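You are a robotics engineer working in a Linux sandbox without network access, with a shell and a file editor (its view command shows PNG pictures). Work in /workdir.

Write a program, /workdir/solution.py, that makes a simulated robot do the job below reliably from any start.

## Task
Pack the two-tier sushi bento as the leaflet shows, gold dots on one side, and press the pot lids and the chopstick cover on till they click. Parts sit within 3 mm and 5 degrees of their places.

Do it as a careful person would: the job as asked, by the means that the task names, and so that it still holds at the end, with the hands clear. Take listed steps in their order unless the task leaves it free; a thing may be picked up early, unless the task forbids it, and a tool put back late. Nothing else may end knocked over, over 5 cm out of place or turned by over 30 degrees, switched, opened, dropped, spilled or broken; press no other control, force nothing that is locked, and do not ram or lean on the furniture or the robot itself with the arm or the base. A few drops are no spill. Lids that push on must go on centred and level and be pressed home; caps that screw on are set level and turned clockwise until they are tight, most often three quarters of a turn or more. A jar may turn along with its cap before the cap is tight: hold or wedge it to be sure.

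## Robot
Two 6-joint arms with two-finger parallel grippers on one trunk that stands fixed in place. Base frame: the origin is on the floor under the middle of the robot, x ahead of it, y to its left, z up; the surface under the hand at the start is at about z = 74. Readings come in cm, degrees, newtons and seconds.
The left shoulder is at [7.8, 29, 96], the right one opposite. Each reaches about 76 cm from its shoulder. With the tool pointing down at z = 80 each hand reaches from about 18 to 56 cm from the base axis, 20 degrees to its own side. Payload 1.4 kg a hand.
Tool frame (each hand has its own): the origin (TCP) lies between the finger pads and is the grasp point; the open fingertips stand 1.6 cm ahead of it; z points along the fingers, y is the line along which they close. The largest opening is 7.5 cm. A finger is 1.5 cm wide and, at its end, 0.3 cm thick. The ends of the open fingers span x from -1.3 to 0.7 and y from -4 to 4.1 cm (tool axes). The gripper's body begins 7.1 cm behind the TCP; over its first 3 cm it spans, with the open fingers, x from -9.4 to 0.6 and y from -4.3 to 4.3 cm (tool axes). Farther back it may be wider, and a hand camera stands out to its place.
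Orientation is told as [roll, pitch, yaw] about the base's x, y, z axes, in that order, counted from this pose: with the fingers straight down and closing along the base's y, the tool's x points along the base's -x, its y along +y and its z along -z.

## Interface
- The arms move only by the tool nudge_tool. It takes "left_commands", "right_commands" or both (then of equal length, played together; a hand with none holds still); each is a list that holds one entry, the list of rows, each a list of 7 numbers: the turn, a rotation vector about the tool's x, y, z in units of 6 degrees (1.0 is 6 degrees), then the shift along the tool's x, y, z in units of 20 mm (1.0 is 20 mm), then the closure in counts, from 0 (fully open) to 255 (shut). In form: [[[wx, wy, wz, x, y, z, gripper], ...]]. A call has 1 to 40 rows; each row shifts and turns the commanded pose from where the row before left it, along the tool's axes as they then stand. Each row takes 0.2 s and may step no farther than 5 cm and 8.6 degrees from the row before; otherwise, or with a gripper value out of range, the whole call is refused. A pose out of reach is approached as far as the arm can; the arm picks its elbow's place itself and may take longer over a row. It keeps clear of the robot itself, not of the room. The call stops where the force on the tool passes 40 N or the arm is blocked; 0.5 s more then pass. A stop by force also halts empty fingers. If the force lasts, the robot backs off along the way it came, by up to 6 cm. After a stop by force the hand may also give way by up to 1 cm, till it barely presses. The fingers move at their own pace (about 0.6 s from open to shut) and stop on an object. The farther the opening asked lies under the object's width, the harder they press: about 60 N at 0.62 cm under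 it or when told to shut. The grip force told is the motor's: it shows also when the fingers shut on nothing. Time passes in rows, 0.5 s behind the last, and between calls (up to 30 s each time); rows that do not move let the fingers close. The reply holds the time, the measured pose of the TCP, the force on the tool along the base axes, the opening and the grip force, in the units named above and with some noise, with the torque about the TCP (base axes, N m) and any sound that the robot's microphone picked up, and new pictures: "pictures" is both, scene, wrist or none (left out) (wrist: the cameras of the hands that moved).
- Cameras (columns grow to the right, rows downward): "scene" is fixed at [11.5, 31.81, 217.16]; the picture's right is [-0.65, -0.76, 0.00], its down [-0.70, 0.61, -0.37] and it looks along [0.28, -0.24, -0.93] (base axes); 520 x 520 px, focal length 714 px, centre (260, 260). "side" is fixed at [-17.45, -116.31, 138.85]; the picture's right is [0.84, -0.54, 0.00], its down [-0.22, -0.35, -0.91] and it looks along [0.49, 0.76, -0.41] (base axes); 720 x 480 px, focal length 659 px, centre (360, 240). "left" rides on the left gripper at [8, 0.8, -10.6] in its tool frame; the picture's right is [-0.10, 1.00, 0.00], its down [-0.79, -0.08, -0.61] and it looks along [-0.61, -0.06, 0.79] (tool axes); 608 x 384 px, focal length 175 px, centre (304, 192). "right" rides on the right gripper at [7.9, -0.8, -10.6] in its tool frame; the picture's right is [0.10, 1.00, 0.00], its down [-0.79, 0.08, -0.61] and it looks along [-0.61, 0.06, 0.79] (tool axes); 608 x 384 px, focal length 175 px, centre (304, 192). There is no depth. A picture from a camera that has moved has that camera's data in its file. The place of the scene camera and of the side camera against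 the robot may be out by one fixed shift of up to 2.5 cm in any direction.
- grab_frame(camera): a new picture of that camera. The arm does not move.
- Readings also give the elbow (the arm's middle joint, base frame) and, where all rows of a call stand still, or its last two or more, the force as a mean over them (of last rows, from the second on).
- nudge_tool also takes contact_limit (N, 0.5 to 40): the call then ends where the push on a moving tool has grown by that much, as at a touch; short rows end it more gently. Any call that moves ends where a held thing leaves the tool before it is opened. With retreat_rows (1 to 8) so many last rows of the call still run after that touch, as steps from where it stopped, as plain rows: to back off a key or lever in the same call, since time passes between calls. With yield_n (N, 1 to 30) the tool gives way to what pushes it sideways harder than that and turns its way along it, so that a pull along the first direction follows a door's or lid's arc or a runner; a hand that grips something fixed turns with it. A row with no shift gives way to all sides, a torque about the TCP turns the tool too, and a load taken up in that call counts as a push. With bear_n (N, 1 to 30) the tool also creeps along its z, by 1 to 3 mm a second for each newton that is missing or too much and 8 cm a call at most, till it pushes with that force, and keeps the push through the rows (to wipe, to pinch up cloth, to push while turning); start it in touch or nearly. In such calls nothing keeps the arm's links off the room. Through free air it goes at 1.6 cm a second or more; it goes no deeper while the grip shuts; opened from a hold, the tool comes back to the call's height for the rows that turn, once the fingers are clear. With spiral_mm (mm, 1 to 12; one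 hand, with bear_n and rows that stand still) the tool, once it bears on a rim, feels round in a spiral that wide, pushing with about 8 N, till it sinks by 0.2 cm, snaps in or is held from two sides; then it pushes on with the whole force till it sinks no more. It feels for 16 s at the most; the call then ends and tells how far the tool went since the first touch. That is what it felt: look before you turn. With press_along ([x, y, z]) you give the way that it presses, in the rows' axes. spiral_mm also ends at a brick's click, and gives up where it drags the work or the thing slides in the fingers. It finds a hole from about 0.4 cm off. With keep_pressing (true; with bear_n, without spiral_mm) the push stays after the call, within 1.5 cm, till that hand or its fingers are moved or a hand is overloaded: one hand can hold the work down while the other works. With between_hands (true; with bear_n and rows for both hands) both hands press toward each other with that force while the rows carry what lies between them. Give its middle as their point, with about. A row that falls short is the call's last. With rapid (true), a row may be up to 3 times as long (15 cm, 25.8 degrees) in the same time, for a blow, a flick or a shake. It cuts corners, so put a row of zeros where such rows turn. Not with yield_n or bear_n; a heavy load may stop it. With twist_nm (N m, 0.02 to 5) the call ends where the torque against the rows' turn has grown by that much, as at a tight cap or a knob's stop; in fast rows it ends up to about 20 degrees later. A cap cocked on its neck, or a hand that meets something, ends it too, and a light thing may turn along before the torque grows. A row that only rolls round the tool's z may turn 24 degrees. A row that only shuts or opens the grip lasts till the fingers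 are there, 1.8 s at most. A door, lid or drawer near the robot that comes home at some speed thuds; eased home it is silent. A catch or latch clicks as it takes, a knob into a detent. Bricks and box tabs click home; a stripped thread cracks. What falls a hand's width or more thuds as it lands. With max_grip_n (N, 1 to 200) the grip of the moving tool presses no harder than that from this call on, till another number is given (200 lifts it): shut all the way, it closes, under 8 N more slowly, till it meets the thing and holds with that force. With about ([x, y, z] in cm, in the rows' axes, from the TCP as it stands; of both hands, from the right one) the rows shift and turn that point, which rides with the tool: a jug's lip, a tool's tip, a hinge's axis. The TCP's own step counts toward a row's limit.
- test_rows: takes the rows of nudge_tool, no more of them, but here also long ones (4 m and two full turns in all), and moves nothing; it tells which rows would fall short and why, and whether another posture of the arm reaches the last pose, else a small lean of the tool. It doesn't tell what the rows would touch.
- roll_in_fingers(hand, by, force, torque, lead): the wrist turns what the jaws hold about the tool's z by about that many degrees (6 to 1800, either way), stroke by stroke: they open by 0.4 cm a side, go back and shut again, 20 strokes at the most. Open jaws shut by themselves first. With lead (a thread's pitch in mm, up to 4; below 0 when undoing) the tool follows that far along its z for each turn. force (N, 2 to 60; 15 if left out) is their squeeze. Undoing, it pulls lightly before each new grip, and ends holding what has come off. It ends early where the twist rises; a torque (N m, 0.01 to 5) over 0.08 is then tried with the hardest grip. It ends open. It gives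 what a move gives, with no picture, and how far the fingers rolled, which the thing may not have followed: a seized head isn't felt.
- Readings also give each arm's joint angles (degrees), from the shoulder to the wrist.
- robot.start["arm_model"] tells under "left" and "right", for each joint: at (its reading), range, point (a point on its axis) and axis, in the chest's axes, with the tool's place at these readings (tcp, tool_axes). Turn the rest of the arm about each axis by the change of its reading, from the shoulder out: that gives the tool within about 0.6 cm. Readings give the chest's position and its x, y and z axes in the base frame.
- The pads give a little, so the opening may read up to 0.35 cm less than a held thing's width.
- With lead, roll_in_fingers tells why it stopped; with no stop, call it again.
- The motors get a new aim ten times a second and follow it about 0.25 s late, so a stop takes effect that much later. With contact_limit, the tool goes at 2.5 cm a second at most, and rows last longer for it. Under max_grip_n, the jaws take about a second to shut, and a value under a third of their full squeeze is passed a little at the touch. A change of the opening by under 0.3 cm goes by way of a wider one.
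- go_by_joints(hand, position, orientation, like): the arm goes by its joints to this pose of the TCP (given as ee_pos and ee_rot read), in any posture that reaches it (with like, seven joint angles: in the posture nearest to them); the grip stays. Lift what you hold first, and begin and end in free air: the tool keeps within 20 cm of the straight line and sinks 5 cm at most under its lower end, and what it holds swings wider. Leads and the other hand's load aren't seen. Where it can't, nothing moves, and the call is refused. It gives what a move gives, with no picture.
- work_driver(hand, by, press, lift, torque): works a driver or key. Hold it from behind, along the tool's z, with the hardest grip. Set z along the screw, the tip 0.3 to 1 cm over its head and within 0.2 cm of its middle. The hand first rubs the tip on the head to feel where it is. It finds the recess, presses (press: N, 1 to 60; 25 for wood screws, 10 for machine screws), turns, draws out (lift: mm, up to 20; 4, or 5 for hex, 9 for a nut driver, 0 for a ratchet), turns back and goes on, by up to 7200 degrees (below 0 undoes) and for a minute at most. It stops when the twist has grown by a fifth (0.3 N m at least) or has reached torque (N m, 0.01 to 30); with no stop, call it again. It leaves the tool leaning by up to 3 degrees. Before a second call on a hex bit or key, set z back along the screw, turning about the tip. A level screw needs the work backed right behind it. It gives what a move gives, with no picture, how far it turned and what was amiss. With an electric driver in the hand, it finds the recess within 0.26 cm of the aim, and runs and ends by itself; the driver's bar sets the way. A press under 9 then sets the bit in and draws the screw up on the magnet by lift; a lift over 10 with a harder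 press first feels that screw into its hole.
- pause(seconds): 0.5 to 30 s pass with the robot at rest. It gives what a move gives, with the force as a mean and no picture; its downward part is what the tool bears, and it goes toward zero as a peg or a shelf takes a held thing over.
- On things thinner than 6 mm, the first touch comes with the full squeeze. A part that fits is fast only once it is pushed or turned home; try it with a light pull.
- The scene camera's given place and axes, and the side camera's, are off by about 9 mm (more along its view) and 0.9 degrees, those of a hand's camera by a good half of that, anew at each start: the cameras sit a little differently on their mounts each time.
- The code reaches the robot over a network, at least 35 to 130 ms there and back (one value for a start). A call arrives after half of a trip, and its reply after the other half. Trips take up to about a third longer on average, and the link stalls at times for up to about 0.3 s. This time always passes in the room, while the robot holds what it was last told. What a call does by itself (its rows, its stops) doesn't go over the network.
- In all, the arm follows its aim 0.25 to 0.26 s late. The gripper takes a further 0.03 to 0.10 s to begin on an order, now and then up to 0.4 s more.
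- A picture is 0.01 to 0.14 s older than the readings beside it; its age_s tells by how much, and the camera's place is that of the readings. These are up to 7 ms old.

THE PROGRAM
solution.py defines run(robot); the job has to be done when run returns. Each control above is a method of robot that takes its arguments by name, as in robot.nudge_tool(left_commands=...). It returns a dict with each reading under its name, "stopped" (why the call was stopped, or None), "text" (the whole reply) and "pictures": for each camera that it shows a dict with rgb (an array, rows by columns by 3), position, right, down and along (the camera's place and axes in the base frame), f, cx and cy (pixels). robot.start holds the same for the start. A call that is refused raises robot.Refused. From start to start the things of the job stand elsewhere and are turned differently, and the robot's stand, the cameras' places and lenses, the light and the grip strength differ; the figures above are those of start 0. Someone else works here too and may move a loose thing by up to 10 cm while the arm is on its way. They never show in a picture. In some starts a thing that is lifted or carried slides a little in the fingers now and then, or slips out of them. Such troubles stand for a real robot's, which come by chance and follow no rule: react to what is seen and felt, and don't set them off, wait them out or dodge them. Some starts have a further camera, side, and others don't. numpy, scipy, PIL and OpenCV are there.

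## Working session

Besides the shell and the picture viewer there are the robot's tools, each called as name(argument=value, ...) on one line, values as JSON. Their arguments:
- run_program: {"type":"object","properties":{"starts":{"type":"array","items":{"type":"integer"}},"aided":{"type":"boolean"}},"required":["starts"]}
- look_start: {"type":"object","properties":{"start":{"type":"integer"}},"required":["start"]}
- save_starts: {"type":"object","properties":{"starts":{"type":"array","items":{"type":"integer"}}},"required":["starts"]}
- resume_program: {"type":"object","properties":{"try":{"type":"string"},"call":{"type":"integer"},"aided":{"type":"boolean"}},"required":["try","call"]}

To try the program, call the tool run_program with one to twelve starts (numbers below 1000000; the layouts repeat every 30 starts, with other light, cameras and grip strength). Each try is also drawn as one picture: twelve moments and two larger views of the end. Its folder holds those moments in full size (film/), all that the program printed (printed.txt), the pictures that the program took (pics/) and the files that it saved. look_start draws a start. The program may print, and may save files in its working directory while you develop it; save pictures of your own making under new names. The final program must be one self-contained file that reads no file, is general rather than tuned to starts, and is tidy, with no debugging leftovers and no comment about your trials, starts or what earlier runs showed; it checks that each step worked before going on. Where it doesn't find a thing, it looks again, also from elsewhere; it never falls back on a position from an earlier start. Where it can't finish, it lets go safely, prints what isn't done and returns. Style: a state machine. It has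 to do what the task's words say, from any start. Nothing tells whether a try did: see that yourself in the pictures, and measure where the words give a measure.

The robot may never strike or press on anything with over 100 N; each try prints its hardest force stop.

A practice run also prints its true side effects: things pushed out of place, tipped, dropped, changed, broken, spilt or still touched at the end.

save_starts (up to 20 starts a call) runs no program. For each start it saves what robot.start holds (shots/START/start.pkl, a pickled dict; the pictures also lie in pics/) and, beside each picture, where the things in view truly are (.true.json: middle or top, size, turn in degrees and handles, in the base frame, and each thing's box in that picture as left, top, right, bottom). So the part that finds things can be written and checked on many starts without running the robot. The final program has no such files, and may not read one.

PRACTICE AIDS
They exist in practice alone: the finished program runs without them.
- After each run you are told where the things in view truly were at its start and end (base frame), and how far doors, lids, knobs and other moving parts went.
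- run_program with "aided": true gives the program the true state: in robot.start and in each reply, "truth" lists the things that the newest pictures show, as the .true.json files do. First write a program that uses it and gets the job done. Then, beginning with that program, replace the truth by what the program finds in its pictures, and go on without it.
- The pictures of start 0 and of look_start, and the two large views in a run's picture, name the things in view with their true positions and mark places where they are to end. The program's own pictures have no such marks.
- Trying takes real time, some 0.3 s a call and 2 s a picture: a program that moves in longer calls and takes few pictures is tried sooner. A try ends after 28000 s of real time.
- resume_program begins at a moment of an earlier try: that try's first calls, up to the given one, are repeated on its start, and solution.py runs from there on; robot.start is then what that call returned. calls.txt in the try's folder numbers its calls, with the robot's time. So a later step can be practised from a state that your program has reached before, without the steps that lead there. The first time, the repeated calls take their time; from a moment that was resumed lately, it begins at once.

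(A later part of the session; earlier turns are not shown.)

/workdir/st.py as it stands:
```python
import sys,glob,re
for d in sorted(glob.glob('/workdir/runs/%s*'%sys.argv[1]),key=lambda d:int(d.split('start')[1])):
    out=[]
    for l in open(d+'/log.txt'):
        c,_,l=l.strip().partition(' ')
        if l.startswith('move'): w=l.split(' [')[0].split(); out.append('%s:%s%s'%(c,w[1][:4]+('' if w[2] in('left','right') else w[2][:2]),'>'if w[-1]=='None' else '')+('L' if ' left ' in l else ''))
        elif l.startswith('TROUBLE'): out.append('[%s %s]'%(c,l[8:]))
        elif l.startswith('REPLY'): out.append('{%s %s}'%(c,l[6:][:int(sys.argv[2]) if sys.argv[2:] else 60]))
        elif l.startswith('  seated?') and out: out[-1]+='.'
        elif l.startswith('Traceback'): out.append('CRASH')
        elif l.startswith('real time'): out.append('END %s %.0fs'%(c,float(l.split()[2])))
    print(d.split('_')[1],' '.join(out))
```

```bash
cd /workdir && cat m/h_task.py; cat dev.py x_skip.py
```

```text
# -------------------------------------------------------------------------------------- the job

# A step puts a part of some kind on its seat in the frame of the host. From the entry height over the
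# seat on it is a close fit, with so much play along its x and y. A part with a push is pressed on with that force.
Step = namedtuple('Step', 'kind host seat entry play push', defaults=(0.0, (0.15, 0.15), 0.0))
# A move takes a part to a seat; with no host, that is a free spot from where another move can take it on.
Move = namedtuple('Move', 'cost arm grasp host seat')

UPPER_FLOOR = FOOT + FLOOR
STEPS = [
    *(Step(DIVIDER, BLACK_TIER, upright(x, 0, FLOOR, 90), 2.9, (0.2, 0.08)) for x in (SLOT_X, -SLOT_X)),
    *(Step(MAKI[filling], BLACK_TIER, shift(x, y, FLOOR))
      for filling, x in (('carrot', -CELL_X), ('avocado', 0), ('cabbage', CELL_X)) for y in (ROW_Y, -ROW_Y)),
    Step(RED_TIER, BLACK_TIER, shift(z=TIER_HEIGHT - FOOT), FOOT, (0.1, 0.1)),
    Step(DIVIDER, RED_TIER, upright(SLOT_X, 0, UPPER_FLOOR, 90), 2.9, (0.2, 0.08)),
    Step(CHILLI_POT, RED_TIER, shift(CELL_X, ROW_Y, UPPER_FLOOR), 0.5),
    Step(PEANUT_POT, RED_TIER, shift(CELL_X, -ROW_Y, UPPER_FLOOR), 0.5),
    *(Step(POT_LID, pot, shift(z=1.3), 0.9, (0.1, 0.1), 25) for pot in (CHILLI_POT, PEANUT_POT)),
    Step(ROLL, RED_TIER, shift(-6.3, 0, UPPER_FLOOR)),
    Step(BALL, RED_TIER, shift(-0.6, 0, UPPER_FLOOR)),
    Step(LID, RED_TIER, shift(z=TIER_HEIGHT), FOOT, (0.1, 0.1)),
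    *(Step(CHOPSTICK, LID, shift(0, y, CRADLE_BED), 1.2, (0.2, 0.2)) for y in (CRADLE_Y, -CRADLE_Y)),
    Step(COVER, LID, shift(z=PLATE_TOP), 1.6, (0.1, 0.1), 25),
]
NUDGES = np.array([(0, 0), (0, 0), (1, 0), (-1, 0), (0, 1), (0, -1), (1, 1), (-1, -1), (1, -1), (-1, 1), (2, 0), (-2, 0),
                   (0, 2), (0, -2)])
PATIENCE = 8


class State(Enum):
    SURVEY = auto()
    CHOOSE = auto()
    SEARCH = auto()
    LOCATE = auto()
    PLAN = auto()
    APPROACH = auto()
    GRASP = auto()
    CARRY = auto()
    SET_DOWN = auto()
    RELEASE = auto()
    PRESS = auto()
    CHECK = auto()
    INSPECT = auto()
    RECOVER = auto()
    FINISH = auto()
    DONE = auto()


class Job:
    """The state machine. Each state is a method that returns the next state."""

    def __init__(self, robot):
        self.robot, self.space = robot, Workspace(robot)
        self.model = self.space.model
        self.placed, self.uncovered = [None] * len(STEPS), []
        self.troubles, self.redone = [[] for _ in STEPS], [0] * len(STEPS)
        self.index, self.part, self.move, self.origin = 0, None, None, None

    def run(self, state):
        while state is not State.DONE:
            state = checkpoint(self, state)  #D
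            try:
                state = getattr(self, state.name.lower())()
            except (Trouble, self.robot.Refused) as trouble:
                log('TROUBLE', trouble)  #D
                self.troubles[self.index].append(str(trouble))
                count = len(self.troubles[self.index])
                state = State.DONE if state is State.FINISH else State.FINISH if count > PATIENCE else State.RECOVER

    @property
    def step(self):
        return STEPS[self.index]

    def parts(self, kind):
        return [part for part in self.model.parts if part.kind is kind]

    def seat(self, step):
        return self.parts(step.host)[0].world() @ step.seat

    def goal(self, offset=(0, 0)):
        """Where the present move is to leave the part."""
        return nearest_turn(self.part.kind.period, frame(self.move.host) @ self.move.seat @ shift(*offset), self.part.world())

    def grip(self):
        """Where the tool has to be to grasp the part."""
        held = self.move.arm.pose() @ inverse(self.move.grasp.pose)
        return nearest_turn(self.part.kind.period, self.part.world(), held) @ self.move.grasp.pose

    def holding(self):
        """Whether the fingers stand as wide as the part."""
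        return max(self.move.grasp.width - 0.6, 0.1) < self.move.arm.width < self.move.grasp.width + 0.6

    def sits(self, index, within):
        """Measures by sight whether the part of a step sits in its place."""
        step, part = STEPS[index], self.placed[index]
        host = self.parts(step.host)[0]
        if not self.space.identify(part, host):
            return False
        seat = nearest_turn(part.kind.period, self.seat(step), part.world())
        log('CHECK', part, step_of(inverse(seat) @ part.world()) * [1, 1, 1, 57, 57, 57])  #D
        if abs(miss(part.world(), seat)[1]) > 0.3 or lean_of(part.world()) > (1.5 if part.kind.large else 6):
            return False
        self.model.lay_flat(part, host, step.seat)
        aside, _, turned = miss(part.world(), nearest_turn(part.kind.period, self.seat(step), part.world()))
        log('  flat', step_of(inverse(self.seat(step)) @ part.world())[:2], '%.2f %.1f' % (aside, turned))  #D
        compare(self.space, [part, host])  #D
        return aside < (0.45 if step.entry else within) and turned < 18 * within

    def undo(self, index):
        """Marks a step as still to be done."""
        self.index, self.placed[index] = index, None
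        self.redone[index] += 1
        if self.redone[index] > 3:
            raise Trouble(f'the {self.step.kind.name} does not stay in its place')

    # States

    def survey(self):
        """Finds everything from above, and learns the errors of arms and cameras."""
        space = self.space
        space.look_from_above()
        space.find(LEAFLET, 1, [space.scene])
        dark = space.add(BLACK_TIER, min(space.candidates(LID, [space.scene], 2), key=lambda hit: abs(hit.y)))
        space.calibrate(space.right, dark, (BLACK_TIER, LID))
        space.register(dark)
        for kind in (LID if dark.kind is BLACK_TIER else BLACK_TIER, RED_TIER, COVER):
            for part in space.find(kind, 1, [space.scene] + space.recent):
                space.register(part)
        kinds = [step.kind for step in STEPS]
        for kind in sorted(dict.fromkeys(kinds), key=lambda kind: kind is CHOPSTICK):
            if kinds.count(kind) > len(self.parts(kind)):
                space.find(kind, kinds.count(kind) - len(self.parts(kind)), [space.scene])
        snap(space, space.scene, space.overhead, [], [])  #D
        space.calibrate(space.left, dark, (dark.kind,))
        space.identify(self.parts(BLACK_TIER)[0])
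        return State.CHOOSE

    def choose(self):
        """Takes up the first step that is not done, with the part for it that lies nearest to its seat."""
        if all(self.placed):
            return State.INSPECT if self.uncovered else State.FINISH
        self.index = self.placed.index(None)
        if self.step.kind.large and self.uncovered:
            return State.INSPECT
        loose = [part for part in self.parts(self.step.kind) if part not in self.placed]
        if not loose:
            return State.SEARCH
        self.part = min(loose, key=lambda part: miss(part.world(), self.seat(self.step))[0])
        return State.LOCATE

    def search(self):
        """Looks for a part that is not where it was."""
        space = self.space
        space.look_from_above()
        if not space.find(self.step.kind, 1, [space.scene]):
            raise Trouble(f'the {self.step.kind.name} is not to be found')
        return State.CHOOSE

    def locate(self):
        if not self.space.identify(self.part):
            self.space.lose(self.part)
            raise Trouble(f'the {self.part} is not where it was')
        return State.PLAN

    def plan(self):
        """Chooses the arm and the grasp, and a spot to set the part down on the way if one move will not do."""
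        space, part, seat = self.space, self.part, self.seat(self.step)
        moves = []
        for arm in space.arms:
            cost, grasp = space.best_grasp(arm, part, part.world(), seat)
            moves.append(Move(cost, arm, grasp, self.parts(self.step.host)[0], self.step.seat))
        self.move = min(moves, key=lambda move: move.cost)
        if self.move.cost > 4:
            for spot in space.free_spots(part, seat):
                onward = 3 + min(space.best_grasp(arm, part, spot, seat, self.move.cost)[0] for arm in space.arms)
                for arm in space.arms:
                    cost, grasp = space.best_grasp(arm, part, part.world(), spot, self.move.cost - onward)
                    if cost + onward < self.move.cost:
                        self.move = Move(cost + onward, arm, grasp, None, spot)
        if self.move.grasp is None:
            raise Trouble(f'the {part} is out of reach')
        log('move', part, self.move.arm.side, '%.1f' % self.move.cost, self.move.host, step_of(self.move.grasp.pose @ DOWN) * [1, 1, 1, 57, 57, 57])  #D
        return State.APPROACH

    def approach(self):
        """Brings the open fingers about the part."""
        space, part, (_, arm, grasp, _, _) = self.space, self.part, self.move
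        planned = space.effort(arm, part, part.world(), grasp, 1.6)[1]
        arm.opening = min(grasp.width + 1.6, WIDEST)
        space.travel(arm, space.hover(arm, planned))
        for height in (min(part.kind.height, 2.5) + 0.3, 0):
            if not space.look(arm, part)[0] or miss(self.grip(), planned)[0] > 2:
                raise Trouble(f'the {part} is not where it was')
            arm.settle(shift(z=miss(arm.pose(), self.grip())[1]) @ self.grip(), 0.15, 1.0)
            if not arm.descend(self.grip(), height):
                raise Trouble(f'the fingers met something on their way to the {part}')
        return State.GRASP

    def grasp(self):
        """Shuts the fingers, lifts the part a little and makes sure that it has come along."""
        space, part, (_, arm, grasp, _, _) = self.space, self.part, self.move
        space.look(arm, part)
        arm.settle(self.grip(), 0.08, 0.15)
        arm.shut(part.kind.squeeze)
        log('width', arm.width, grasp.width, arm.reply[arm.side + '_gripper_force'])  #D
        if not self.holding():
            raise Trouble(f'the fingers missed the {part}')
        space.take_hold(arm, part, grasp)
        self.origin = part.world()
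        arm.slide(shift(z=2.0) @ arm.pose(), 0.5)
        seen = space.look(arm, part)[0]
        if (seen is False and grasp.width < 1) or not self.holding():
            raise Trouble(f'the {part} has not come along')
        log('in hand', step_of(part.pose @ grasp.pose) * [1, 1, 1, 57, 57, 57])  #D
        return State.CARRY

    def carry(self):
        """Takes the part over its seat; a large one stays high, so that it does not hide its host."""
        space, part, (_, arm, grasp, host, seat) = self.space, self.part, self.move
        tool = space.effort(arm, part, frame(host) @ seat, grasp._replace(pose=inverse(part.pose)), 0.8)[1]
        if tool is None:
            tool = space.effort(arm, part, frame(host) @ seat, grasp, 0.8)[1]
        if tool is None:
            raise Trouble(f'the {part} cannot be set down as it is held')
        space.travel(arm, space.hover(arm, tool, 7 if part.kind.large else 2))
        return State.SET_DOWN

    def watch(self):
        """Looks at the held part and its host, and tells how far the part is from its goal."""
        seen = self.space.look(self.move.arm, self.part, self.move.host)
        if not self.holding():
            raise Trouble(f'the {self.part} is not in the hand')
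        if self.move.host and seen[1] is False:
            raise Trouble(f'the {self.move.host} is not where it was')
        return miss(self.part.world(), self.goal())

    def align(self, offset, height, within):
        """Brings the held part to this height over its seat, by sight; tells whether it got there."""
        arm, part = self.move.arm, self.part
        for _ in range(5):
            self.watch()
            tool = self.goal(offset) @ inverse(part.pose)
            aside, above, turned = miss(part.world(), self.goal(offset))
            log('  align %.2f: %.2f %.2f %.1f' % (height, aside, above, turned))  #D
            error, low = aside + turned * DEG * part.kind.radius / 3, above < height + 0.3
            if error < within and low:
                break
            if error > 0.3 and not low:
                arm.settle(shift(z=above) @ tool, 0.15, 0.5)
            if not arm.descend(tool, height if above < height + 4 else height + 2):
                return False
            if above < height + 4:
                arm.settle(shift(z=height) @ tool, within * 0.6, 0.15)
            if error < 2 * within and low:
                break
        return True

    def set_down(self):
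        """Aligns the part over its seat and lowers it; where it meets an edge it is lifted and tried a little aside."""
        (_, arm, _, host, seat), part = self.move, self.part
        entry, play = (self.step.entry, np.array(self.step.play)) if host else (0.0, np.array([0.3, 0.3]))
        for offset in NUDGES * play:
            if self.align(offset, entry + (0.5 if part.kind.radius > 6 else 0.35), 0.1 if host else 0.3):
                arm.descend(self.goal(offset) @ inverse(part.pose), entry - 0.2, 0.3)
                arm.descend(self.goal(offset) @ inverse(part.pose), -1.0)
            aside, height, turned = self.watch()
            log('  seated?', offset, step_of(inverse(self.goal()) @ part.world()) * [1, 1, 1, 57, 57, 57])  #D
            if self.step.push and host or height < (min(entry / 2 + 0.03, 0.6) if entry else 0.4 if host else 0.8):
                break
            arm.slide(shift(z=max(entry - height, 0) + 0.8) @ arm.pose(), 0.5)
        else:
            raise Trouble(f'the {part} does not go in')
        if host and not entry:
            self.model.lay_flat(part, host, seat)
            for _ in range(3):
                aside, _, turned = miss(part.world(), self.goal())
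                log('  shove %.2f %.1f' % (aside, turned))  #D
                if aside < 0.1 and turned < 2:
                    break
                arm.settle(shift(z=0.05) @ self.goal() @ inverse(part.pose), 0.06, 0.1)
                self.watch()
        return State.RELEASE

    def release(self):
        space, (_, arm, _, host, _) = self.space, self.move
        space.let_go(arm, host)
        arm.open(arm.width + 0.8)
        arm.slide(shift(z=2.0) @ arm.pose(), 0.5)
        space.lift(arm)
        if host is None:
            return State.LOCATE
        return State.PRESS if self.step.push else State.CHECK

    def press(self):
        """Presses the part home with the shut fingers."""
        space, part, arm = self.space, self.part, self.move.arm
        space.identify(part, self.move.host)
        log('before press', step_of(inverse(self.goal()) @ part.world()) * [1, 1, 1, 57, 57, 57])  #D
        arm.shut(20)
        log('shut', arm.width)  #D
        top = part.world()[:3, 3] + part.kind.height * UP
        bearing = math.degrees(math.atan2(top[1] - arm.foot[1], top[0] - arm.foot[0]))
        for pitch in (0, 10, 20, 30):
            tool = upright(*top, bearing) @ turn('y', -pitch) @ DOWN @ shift(z=-1.6)
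            if strain(arm.tool.angles_for(shift(z=2) @ tool)) < 1:
                break
        space.travel(arm, space.hover(arm, tool, 2))
        space.look(arm, self.move.host, part)
        tool[:3, 3] += part.world()[:3, 3] + part.kind.height * UP - top
        arm.descend(tool, 0.3)
        arm.settle(shift(z=0.3) @ tool, 0.08)
        arm.play([], 20, bear_n=self.step.push, press_along=[*map(float, -arm.pose()[2, :3])])
        log('pressed', miss(arm.pose(), tool), arm.reply[arm.side + '_force'], [l for l in arm.reply['text'].split('\n') if 'left' not in l])  #D
        arm.aim = arm.tool.reading
        arm.slide(shift(z=3) @ tool)
        return State.CHECK

    def check(self):
        """Accepts the step if its part sits well."""
        self.placed[self.index] = self.part
        if self.sits(self.index, 0.2 if self.redone[self.index] < 2 else 0.27) or self.step.push:
            self.uncovered.append(self.index)
        else:
            self.undo(self.index)
        return State.CHOOSE

    def inspect(self):
        """Makes sure that the parts have stayed in their places, before they are covered."""
        while self.uncovered:
            index = self.uncovered.pop()
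            if self.placed[index].family() == [self.placed[index]] and not self.sits(index, 0.27) and not STEPS[index].push:
                self.undo(index)
                break
        return State.CHOOSE

    def recover(self):
        """Gets the hands clear, and finds out from above what has moved."""
        space = self.space
        for arm in space.arms:
            if arm.held and not self.holding():
                space.lose(arm.held)
                arm.held = None
            if not arm.held and not arm.opening:
                arm.open(arm.width + 1.0)
            space.lift(arm)
        if len(self.troubles[self.index]) > 2:  #D
            return State.FINISH  #D
        space.look_from_above()
        for part in self.model.parts:
            if part.kind.large and part.parent is None and part.kind.outlines:
                space.register(part)
        if self.move and self.move.arm.held:
            if self.move.host and not space.identify(self.move.host):
                raise Trouble(f'the {self.move.host} is not to be found')
            return State.CARRY
        return State.CHOOSE

    def finish(self):
        for arm in self.space.arms:
            if not arm.held:
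                self.space.park(arm)
        if not all(self.placed):
            print('Not done:', self.step.kind.name, self.troubles[self.index])
        return State.DONE


def run(robot):
    Job(robot).run(State.SURVEY)


# ---- development only
import pickle, time, os
np.set_printoptions(suppress=True, linewidth=220, precision=2)
DEV = dict(n=0, calls=0, file=None, replies=[], t0=time.time(), snap=True, truth={})
def log(*a):
    if DEV['file'] is None: DEV['file'] = open('log.txt', 'w')
    print('%4d' % DEV['calls'], *a, file=DEV['file'], flush=True)
TNAME = {'black tier': 'black bento tier', 'red tier': 'red bento tier', 'divider': 'bento divider', 'lid': 'bento lid', 'chilli pot': 'chilli sauce pot', 'peanut pot': 'peanut sauce pot'}
def true_pose(p):
    c = [t for t in DEV['truth'] if t['name'] == TNAME.get(p.kind.name, p.kind.name)]
    if not c: return None
    m = place(p.world(), np.array([[0, 0, p.kind.height / 2]]))[0]
    t = min(c, key=lambda t: norm(np.array(t['centre']) - m))
    return t, m
def compare(space, wanted):
    if not DEV['truth']: return
    e = []
    for p in wanted:
        r = true_pose(p)
        if r: e.append((p, r[1] - r[0]['centre'], wrap(yaw_of(p.world()) - r[0]['yaw'], p.kind.period or 1e-6), lean_of(p.world()), r[0]['tilt']))
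    for p, d, y, l, t in e: log('    TRUTH', p, d, 'yaw %.1f lean %.1f/%d' % (y, l, t), *(['rel', d - e[1][1]] if len(e) > 1 and p is e[0][0] else []))
def snap(space, view, camera, wanted, results):
    DEV['n'] += 1
    log('  snap', DEV['n'], [str(p) for p in wanted], results)
    compare(space, wanted)
    if not DEV['snap']: return
    s = 2; model = space.model; view.pose = camera.world()
    im = cv2.resize((255 * (np.clip(view.rgb, 0, 255) / 255) ** .8).astype(np.uint8), None, fx=s, fy=s, interpolation=cv2.INTER_CUBIC)
    for p in model.parts:
        rel = inverse(view.pose) @ p.world()
        if view.focal < 400 and norm(rel[:3, 3]) > 45: continue
        for o in p.kind.outlines or [Outline(p.kind.blocks[0], ())]:
            P, A = outline_points(view, o, rel)
            if len(P) < 3: continue
            P = P[model.visible(p, view.pose[:3, 3], place(p.world(), P))]; X = place(rel, P)
            for u in np.clip((view.pixels(X[X[:, 2] > 2]) + .5) * s - .5, -9999, 9999): cv2.circle(im, (int(u[0] * 16), int(u[1] * 16)), 8, (0, 255, 255), -1, cv2.LINE_AA, 4)
    cv2.putText(im, '%d c%d %s %s' % (DEV['n'], DEV['calls'], [str(p) for p in wanted], results), (4, 24), 0, .8, (255, 255, 0), 2)
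    cv2.imwrite('s%03d.jpg' % DEV['n'], im[..., ::-1], [cv2.IMWRITE_JPEG_QUALITY, 82])
class Recorder:
    def __init__(s, robot): s.robot = robot; s.Refused = robot.Refused; s.start = robot.start; s.keep('start', {}, robot.start)
    def keep(s, name, args, o):
        o['call'] = DEV['calls']
        for p in (o.get('pictures') or {}).values(): p['call'] = DEV['calls']
        DEV['replies'].append((name, args, dict(o, pictures={c: dict(p, rgb=None) for c, p in (o.get('pictures') or {}).items()})))
        if o.get('truth'): DEV['truth'] = o['truth']['things'] if isinstance(o['truth'], dict) else o['truth']
        extra = [l for l in o['text'].split('\n') if l.split(':')[0] not in o and 'joints allow' not in l and 'pics/' not in l and 'picture' not in l[:30]] if name != 'start' else []
        odd = {k: v for k, v in o.items() if k not in s.start and k not in ('truth', 'taken', 'call') and 'mean force' not in k and 'joints allow' not in k}
        if extra or o['stopped'] or odd: log('REPLY', o['stopped'], extra, odd)
    def __getattr__(s, name):
        def call(**args):
            DEV['calls'] += 1; o = getattr(s.robot, name)(**args); s.keep(name, args, o); return o
        return call
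import sys, types, traceback, io
KINDS = {k.name: k for k in [BLACK_TIER, RED_TIER, LID, COVER, DIVIDER, CHOPSTICK, LEAFLET, ROLL, BALL, CHILLI_POT, PEANUT_POT, POT_LID, *MAKI.values()]}
class Keeper(pickle.Pickler):
    def persistent_id(s, o):
        if isinstance(o, Kind): return 'K' + o.name
        if isinstance(o, Recorder): return 'R'
        if isinstance(o, type) and globals().get(o.__name__) is o and o.__module__ == Part.__module__: return 'C' + o.__name__
class Loader(pickle.Unpickler):
    def persistent_load(s, i): return KINDS[i[1:]] if i[0] == 'K' else DEV['robot'] if i == 'R' else globals()[i[1:]]
View.__getstate__ = lambda s: dict(s.__dict__, maps={})
Workspace.__getstate__ = lambda s: dict(s.__dict__, recent=[], scene=None)
Arm.__getstate__ = lambda s: dict(s.__dict__, reply=dict(s.reply, pictures=None))
def checkpoint(job, state):
    log('STATE', state.name, len(job.placed), job.part, 'real %.0f' % (time.time() - DEV['t0']))
    if state.name != 'SURVEY':
        with open('k%04d_%s.pkl' % (DEV['calls'], state.name), 'wb') as f: Keeper(f).dump((job, state.name, DEV['calls']))
    return hook(job, state) if 'hook' in globals() else state
DEV['events'] = []; DEV['parts'] = []
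def coded(o):
    if isinstance(o, Part): return ('P', [n for n in o.model.nodes if isinstance(n, Part)].index(o))
    if isinstance(o, Arm): return ('A', o.side)
    if isinstance(o, Kind): return ('K', o.name)
    if isinstance(o, (Hit, Grasp)): return (type(o).__name__, tuple(o))
    if isinstance(o, dict): return ('pic' if 'rgb' in o else 'reply', o['call'])
    if isinstance(o, (list, tuple)): return ('L', [coded(x) for x in o])
    return ('V', o)
def recorded(name):
    f = getattr(Workspace, name)
    def g(s, *a):
        DEV['events'].append((DEV['calls'], name, [coded(x) for x in a])); return f(s, *a)
    setattr(Workspace, name, g)
for name in ('observe', 'learn', 'add', 'register', 'lose', 'take_hold', 'let_go'): recorded(name)
_run = run
def run(robot):
    DEV['robot'] = rec = Recorder(robot)
    try:
        if 'RESUME' in globals():
            job, name, DEV['calls'] = Loader(open(RESUME, 'rb')).load()
            job.space.scene = View(dict(rgb=np.zeros((520, 520, 3)), f=700, cx=260, cy=260), 1, np.eye(4))
            job.run(State[name])
        else: _run(rec)
    except Exception:
        log(traceback.format_exc()); print('CRASH', traceback.format_exc()[-200:])
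    finally:
        log('real time', time.time() - DEV['t0'], 'cpu', time.process_time())
        if DEV['snap'] is True: pickle.dump(DEV['replies'], open('replies.pkl', 'wb')); pickle.dump(DEV['events'], open('events.pkl', 'wb'))


def hook(job, state):
    if state.name == 'CHOOSE' and not any(job.placed):
        for i, s in enumerate(STEPS):
            if s.kind is DIVIDER or s.kind in MAKI.values(): job.placed[i] = True
    return state
```

```bash
cd /workdir && ls runs | tail -20; python3 st.py 016; cat sv.py; cat rp.py; grep -n "STATE\|snap\|CHECK\|TROUBLE\|seated\|in hand" runs/016_start0/log.txt | sed -n 40,100p
```

```text
010_start1
010_start7
011_start10
011_start3
012_start10
012_start3
013_start10
013_start3
014_start10
014_start19
014_start3
015_start10
015_start19
015_start3
016_start0
016_start10
016_start19
016_start3
016_start5
016_start6
start0 42:redti. 93:chilpo. [150 the chilli pot is not where it was] [169 the chilli pot is not where it was] [191 the chilli pot is not where it was] END 192 713s
start3 42:redti. 93:chilpo. 145:chilpo [149 the right hand is held back] [160 the chilli pot is out of reach] [167 the chilli pot is out of reach] END 168 672s
start5 42:redti. 103:chilpo... [174 the right hand is held back]...... [257 the right hand is held back]. [289 the right hand is held back] END 290 738s
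start6 46:redti. 89:chilpo. 134:chilpo [154 the fingers missed the chilli pot] 162:chilpo [187 the fingers missed the chilli pot] 195:chilpo [213 the fingers missed the chilli pot] END 217 699s
start10 44:redti. 99:chilpo. [132 the right hand is held back].......... [235 the right hand is held back]........... [335 the right hand is held back] END 336 802s
start19 44:redti. 89:chilpo.............. [215 the chilli pot does not go in].............. [333 the chilli pot does not go in].............. [446 the chilli pot does not go in] END 447 978s
import sys,cv2,numpy as np
from util import grid
run=sys.argv[1]; ims=[cv2.imread((f'/tmp/rp/{run[1:]}' if run[0]=='r' else f'/workdir/runs/{run}')+f'/s{int(n):03d}.jpg')[...,::-1] for n in sys.argv[2:]]
grid("a",ims,1 if len(ims)<2 else 2 if len(ims)<7 else 3,1 if len(ims)<2 else .7 if len(ims)<7 else .5)
"""replay: python3 rp.py RUN [upto]"""
import glob,sys,os,pickle,numpy as np
from PIL import Image
src=''.join(open(f).read() for f in sorted(glob.glob('/workdir/m/*.py')))+'\n'+open('/workdir/dev.py').read()
exec(compile(src,'all','exec'))
def recording(run):
    d='/workdir/runs/'+run; L=pickle.load(open(d+'/replies.pkl','rb')); E=pickle.load(open(d+'/events.pkl','rb'))
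    files={c:sorted(glob.glob(f'{d}/pics/*_{c}.png')) for c in('scene','left','right','side')}
    R={}
    for n,a,o in L:
        R[o['call']]=o
        for c,p in o['pictures'].items(): p['file']=files[c].pop(0)
    return R,E
def loaded(p):
    return dict(p,rgb=np.array(Image.open(p['file']))[...,:3])
def replay(run,upto=99999,snaps=False,each=None):
    R,E=recording(run); out='/tmp/rp/'+run; os.makedirs(out,exist_ok=True); os.chdir(out)
    for f in glob.glob('s*.jpg'): os.remove(f)
    DEV.update(n=0,calls=0,file=open('log.txt','w'),snap=snaps,truth={})
    class Rb: start=dict(R[0],pictures={c:loaded(p) for c,p in R[0]['pictures'].items()})
    sp=Workspace(Rb); now=0; arms={a.side:a for a in sp.arms}
    def dec(t):
        k,v=t
        if k=='P': return [n for n in sp.model.nodes if isinstance(n,Part)][v]
        if k=='A': return arms[v]
        if k=='K': return KINDS[v]
        if k=='L': return [dec(x) for x in v]
        if k=='pic': return loaded(next(iter(R[v]['pictures'].values())))
        if k=='reply': return R[v]
        if k=='V': return v
        return globals()[k](*v)
    A={o['call']:a for n,a,o in pickle.load(open(f'/workdir/runs/{run}/replies.pkl','rb'))}
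    for call,name,args in E:
        if call>upto: break
        while now<call:
            now+=1; o=R[now]
            for s in arms:
                if s+'_commands' in A[now]: arms[s].take(o)
            if o.get('truth'): DEV['truth']=o['truth']['things'] if isinstance(o['truth'],dict) else o['truth']
            if 'scene' in o['pictures']: sp.scene=View(loaded(o['pictures']['scene']),sp.overhead_gain,sp.overhead.world())
        DEV['calls']=call; a=[dec(x) for x in args]
        if each: each(sp,call,name,a,'before')
        try: r=getattr(sp,name)(*a)
        except Trouble as t: log('TROUBLE',t); r=None
        if each: each(sp,call,name,a,r)
    os.chdir('/workdir'); return sp
if __name__=='__main__': replay(sys.argv[1],int(sys.argv[2]) if sys.argv[2:] else 99999,1)
281:  91   snap 28 ['black tier', 'red tier'] [None, True]
284:  91 CHECK red tier [ 0.1  -0.01  0.09 -0.09  0.62  0.05]
288:  91 STATE CHOOSE 20 red tier real 545
289:  91 STATE LOCATE 20 chilli pot real 545
293:  93   snap 29 ['chilli pot'] [True]
295:  93 STATE PLAN 20 chilli pot real 553
297:  93 STATE APPROACH 20 chilli pot real 553
301:  95   snap 30 ['chilli pot'] [True]
307:  98   snap 31 ['chilli pot'] [True]
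316: 104 STATE GRASP 20 chilli pot real 567
318: 105   snap 32 ['chilli pot'] [True]
330: 115   snap 33 ['chilli pot'] [True]
332: 115 in hand [ 0.72 -0.01  0.44 -0.18  2.16 -0.39]
333: 115 STATE CARRY 20 chilli pot real 580
336: 117 STATE SET_DOWN 20 chilli pot real 588
343: 118   snap 34 ['chilli pot', 'red tier'] [True, True]
359: 124   snap 35 ['chilli pot', 'red tier'] [False, True]
373: 129   snap 36 ['chilli pot', 'red tier'] [True, True]
395: 143   snap 37 ['chilli pot', 'red tier'] [None, True]
398: 143   seated? [0. 0.] [ 0.03 -0.01 -0.67  0.07 -0.19 -0.  ]
399: 143 STATE RELEASE 20 chilli pot real 620
400: 146 STATE CHECK 20 chilli pot real 623
414: 148   snap 38 ['red tier', 'chilli pot'] [True, False]
417: 148 STATE CHOOSE 20 chilli pot real 626
418: 148 STATE LOCATE 20 chilli pot real 626
432: 150   snap 39 ['chilli pot'] [False]
434: 150 TROUBLE the chilli pot is not where it was
435: 150 STATE RECOVER 20 chilli pot real 628
443: 153 STATE CHOOSE 20 chilli pot real 634
444: 153 STATE SEARCH 20 chilli pot real 634
446: 154 STATE CHOOSE 20 chilli pot real 634
447: 154 STATE LOCATE 20 chilli pot real 634
459: 157   snap 40 ['chilli pot'] [None]
470: 159   snap 41 ['chilli pot'] [None]
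481: 161   snap 42 ['chilli pot'] [None]
491: 163   snap 43 ['chilli pot'] [None]
502: 165   snap 44 ['chilli pot'] [None]
513: 167   snap 45 ['chilli pot'] [None]
524: 169   snap 46 ['chilli pot'] [None]
526: 169 TROUBLE the chilli pot is not where it was
527: 169 STATE RECOVER 20 chilli pot real 656
535: 172 STATE CHOOSE 20 chilli pot real 664
536: 172 STATE SEARCH 20 chilli pot real 664
538: 173 STATE CHOOSE 20 chilli pot real 664
539: 173 STATE LOCATE 20 chilli pot real 664
551: 176   snap 47 ['chilli pot'] [None]
566: 179   snap 48 ['chilli pot'] [None]
579: 182   snap 49 ['chilli pot'] [None]
592: 185   snap 50 ['chilli pot'] [None]
605: 188   snap 51 ['chilli pot'] [None]
619: 191   snap 52 ['chilli pot'] [False]
621: 191 TROUBLE the chilli pot is not where it was
622: 191 STATE RECOVER 20 chilli pot real 711
623: 191 STATE FINISH 20 chilli pot real 711
```

```bash
cd /workdir && python3 sv.py 016_start0 32 33 34 36 37 38; sed -n 316,416p runs/016_start0/log.txt | cut -c1-150
```

```text
 104 STATE GRASP 20 chilli pot real 567
 105     match chilli pot 36 0.90 chi 0 blur 3.5 [ 0.07  0.06  0.11 -0.1  -0.14 -0.25]
 105   snap 32 ['chilli pot'] [True]
 105     TRUTH chilli pot [ 0.1  -0.36  0.  ] yaw -0.0 lean 0.0/0
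 105     settle [ 0.12 -0.08 -0.11 -0.15  0.27  0.12]
 106     settle [ 0.21 -0.04  0.14  0.03  0.24 -0.04]
 107     settle [-0.03 -0.03  0.09  0.03  0.02 -0.04]
 108     settle [-0.04 -0.01  0.08  0.03  0.02 -0.04]
 109     settle [ 0.25  0.01  0.12 -0.07  0.3  -0.05]
 110     settle [ 0.2   0.06  0.11  0.02  0.3  -0.05]
 111     settle [ 0.21 -0.03  0.07 -0.12  0.29  0.02]
 112     settle [-0.02  0.01  0.01 -0.02 -0.11  0.02]
 113 width 3.27 3.36 16.6
 115     match chilli pot 24 0.54 chi 6 blur 3.6 [-0.2  -0.01 -0.54 -0.11  1.54  0.41]
 115   snap 33 ['chilli pot'] [True]
 115     TRUTH chilli pot [ 0.01 -0.19 -0.33] yaw 0.0 lean 1.7/0
 115 in hand [ 0.72 -0.01  0.44 -0.18  2.16 -0.39]
 115 STATE CARRY 20 chilli pot real 580
 116   route 0.3 0 10
 117   swing right 25 [ 21.22  31.52  81.38  30.19 -20.   -24.48] lead [-0.01 -0.08 -0.32]
 117 STATE SET_DOWN 20 chilli pot real 588
 118     match chilli pot 25 0.72 chi 0 blur 1.5 [-0.01 -0.01 -0.03  0.31  0.46  0.  ]
 118     match red tier 102 0.99 chi 2 blur 3.2 [-0.12  0.15 -0.04  0.1  -0.34 -0.  ]
 118     match black tier 0 0.00 chi 0 blur 1.2 [0. 0. 0. 0. 0. 0.]
 118     match lid 38 1.00 chi 2 blur 1.3 [-0.11  0.21  0.01  0.08  0.   -0.29]
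 118     match chopstick cover 0 0.00 chi 0 blur 0.7 [0. 0. 0. 0. 0. 0.]
 118     match chopstick 0 0.00 chi 0 blur 1.5 [0. 0. 0. 0. 0. 0.]
 118   snap 34 ['chilli pot', 'red tier'] [True, True]
 118     TRUTH chilli pot [ 0.02 -0.   -0.62] yaw 0.0 lean 1.1/1 rel [-0.08 -0.07 -0.61]
 118     TRUTH red tier [ 0.1   0.06 -0.01] yaw -0.3 lean 0.3/0
 118   align 0.85: 0.28 5.72 0.9
 119     descend 4.91 aside 0.02 lead 0.10 [-0.4, -0.8, -1.3]
 120     descend 4.40 aside 0.04 lead 0.19 [-0.5, -0.2, 0.4]
 121     descend 3.70 aside 0.01 lead 0.10 [0.1, -0.2, -0.1]
 122     descend 3.18 aside 0.07 lead 0.18 [0.2, 0.0, -0.5]
 123     descend 2.80 aside 0.06 lead 0.13 [-0.3, -0.2, -0.5]
 124     match chilli pot 25 0.40 chi 0 blur 1.4 [-0.    0.02 -0.03  0.09  0.63  0.1 ]
 124     match chilli pot 26 0.38 chi 0 blur 5.7 [-0.02  0.03 -0.05  0.15  1.52  0.18]
 124     match chilli pot 25 0.21 chi 2 blur 20.6 [  0.53  -1.16   0.77 -15.74  -6.86   2.02]
 124     match red tier 98 0.98 chi 1 blur 3.2 [ 0.04  0.1   0.03  0.12 -0.11 -0.22]
 124     match black tier 0 0.00 chi 0 blur 1.3 [0. 0. 0. 0. 0. 0.]
 124     match lid 32 1.00 chi 1 blur 1.0 [-0.02  0.1   0.01  0.04  0.04 -0.12]
 124     match chopstick cover 0 0.00 chi 0 blur 0.8 [0. 0. 0. 0. 0. 0.]
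 124   snap 35 ['chilli pot', 'red tier'] [False, True]
 124     TRUTH chilli pot [-0.05 -0.   -0.68] yaw -0.0 lean 0.2/2 rel [-0.18 -0.1  -0.67]
 124     TRUTH red tier [ 0.12  0.09 -0.01] yaw -0.4 lean 0.2/0
 124   align 0.85: 0.01 2.75 0.1
 125     descend 2.20 aside 0.07 lead 0.16 [0.1, -0.5, 0.0]
 126     descend 1.63 aside 0.06 lead 0.18 [-0.3, -0.4, 0.4]
 127     descend 1.01 aside 0.03 lead 0.17 [0.0, 0.3, -0.5]
 128     descend 0.90 aside 0.04 lead 0.22 [0.1, 0.6, -0.5]
 128     settle [-0.06 -0.02 -0.02  0.09 -0.11  0.07]
 129     match chilli pot 25 0.52 chi 0 blur 1.6 [ 0.    0.02 -0.04  0.09  0.75  0.1 ]
 129     match red tier 142 0.90 chi 3 blur 3.0 [ 0.05 -0.1   0.    0.15  0.1  -0.24]
 129     match black tier 0 0.00 chi 0 blur 1.3 [0. 0. 0. 0. 0. 0.]
 129     match lid 29 1.00 chi 0 blur 1.0 [-0.01 -0.04  0.03 -0.05  0.04  0.04]
 129     match chopstick cover 0 0.00 chi 0 blur 0.8 [0. 0. 0. 0. 0. 0.]
 129   snap 36 ['chilli pot', 'red tier'] [True, True]
 129     TRUTH chilli pot [-0.    0.03 -0.7 ] yaw -0.0 lean 0.9/2 rel [-0.04 -0.03 -0.69]
 129     TRUTH red tier [ 0.04  0.06 -0.01] yaw -0.5 lean 0.3/0
 129   align 0.85: 0.16 0.84 0.8
 129     settle [-0.12  0.1   0.12  0.04  0.79 -0.04]
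 130     settle [ 0.5  -0.16  0.31 -0.01  0.77 -0.3 ]
 131     settle [ 0.14  0.05  0.09 -0.29  0.17 -0.06]
 132     settle [ 0.03 -0.19  0.05  0.13  0.06  0.17]
 133     settle [ 0.07  0.    0.   -0.    0.06  0.02]
 134     descend 0.80 aside 0.04 lead -0.33 [0.4, 0.5, 0.9]
 135     descend 0.97 aside 0.25 lead 0.14 [0.6, 0.1, 0.1]
 136     descend 0.64 aside 0.05 lead 0.11 [-0.4, -0.5, -0.2]
 137     descend 0.34 aside 0.05 lead 0.11 [0.3, 0.2, -0.1]
 138     descend -0.26 aside 0.01 lead 0.11 [0.2, -0.7, 0.6]
 139     descend -0.60 aside 0.05 lead 0.36 [-0.2, -0.1, 0.5]
 140     descend -0.63 aside 0.06 lead 0.73 [-0.8, -0.4, 2.9]
 141     descend -0.65 aside 0.08 lead 1.08 [-2.3, -0.3, 4.0]
 143     match chilli pot 11 0.21 chi 0 blur 1.4 [ 0.   -0.    0.   -0.08  0.    0.02]
 143     match red tier 174 0.91 chi 2 blur 3.5 [ 0.02  0.02  0.06  0.11 -0.11  0.52]
 143     match black tier 0 0.00 chi 0 blur 1.5 [0. 0. 0. 0. 0. 0.]
 143     match lid 30 1.00 chi 3 blur 1.0 [-0.02  0.14 -0.04  0.06 -0.12 -0.28]
 143     match chopstick cover 0 0.00 chi 0 blur 0.9 [0. 0. 0. 0. 0. 0.]
 143   snap 37 ['chilli pot', 'red tier'] [None, True]
 143     TRUTH chilli pot [ 0.04 -0.   -0.79] yaw -0.0 lean 0.3/2 rel [-0.   -0.08 -0.79]
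 143     TRUTH red tier [ 0.04  0.08 -0.01] yaw 0.0 lean 0.2/0
 143   seated? [0. 0.] [ 0.03 -0.01 -0.67  0.07 -0.19 -0.  ]
 143 STATE RELEASE 20 chilli pot real 620
 146 STATE CHECK 20 chilli pot real 623
 146   route 0.3 0 0
 147   swing right 13 [16.9  39.81 59.87 57.03 -0.3  -0.46] lead [ 0.08 -0.11 -0.04]
 148     match red tier 149 0.99 chi 1 blur 2.1 [ 0.17  0.04  0.02 -0.05  0.09 -0.59]
 148     match chilli pot 24 0.21 chi 4 blur 1.8 [ 0.2   0.17  0.24 -0.67  1.27 -0.18]
 148     match red tier 158 0.84 chi 0 blur 3.0 [ 0.   -0.02  0.    0.02 -0.    0.01]
 148     match chilli pot 24 0.22 chi 4 blur 1.8 [ 0.21  0.17  0.24 -0.69  1.34 -0.16]
 148     match chilli pot 25 0.22 chi 2 blur 4.0 [ 0.33  0.28  0.29 -0.62  0.5  -0.32]
 148     match chilli pot 8 1.00 chi 12 blur 12.0 [ 4.66 -1.18  0.36  4.75  9.35 -5.65]
 148     match chilli pot 10 0.70 chi 2 blur 31.3 [  5.12  -1.06   0.04   4.28   3.86 -14.17]
 148     match black tier 0 0.00 chi 0 blur 0.9 [0. 0. 0. 0. 0. 0.]
 148     match lid 23 0.95 chi 1 blur 0.9 [ 0.02 -0.07  0.01 -0.05  0.03  0.14]
 148     match chopstick 9 0.20 chi 0 blur 1.0 [-0.04  0.   -0.02 -0.02  0.2   0.05]
 148     match chopstick 0 0.00 chi 0 blur 1.2 [0. 0. 0. 0. 0. 0.]
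 148   snap 38 ['red tier', 'chilli pot'] [True, False]
 148     TRUTH red tier [ 0.    0.03 -0.01] yaw -0.3 lean 0.2/0 rel [-0.07  0.09  0.69]
 148     TRUTH chilli pot [ 0.07 -0.05 -0.69] yaw -0.0 lean 0.4/0
```

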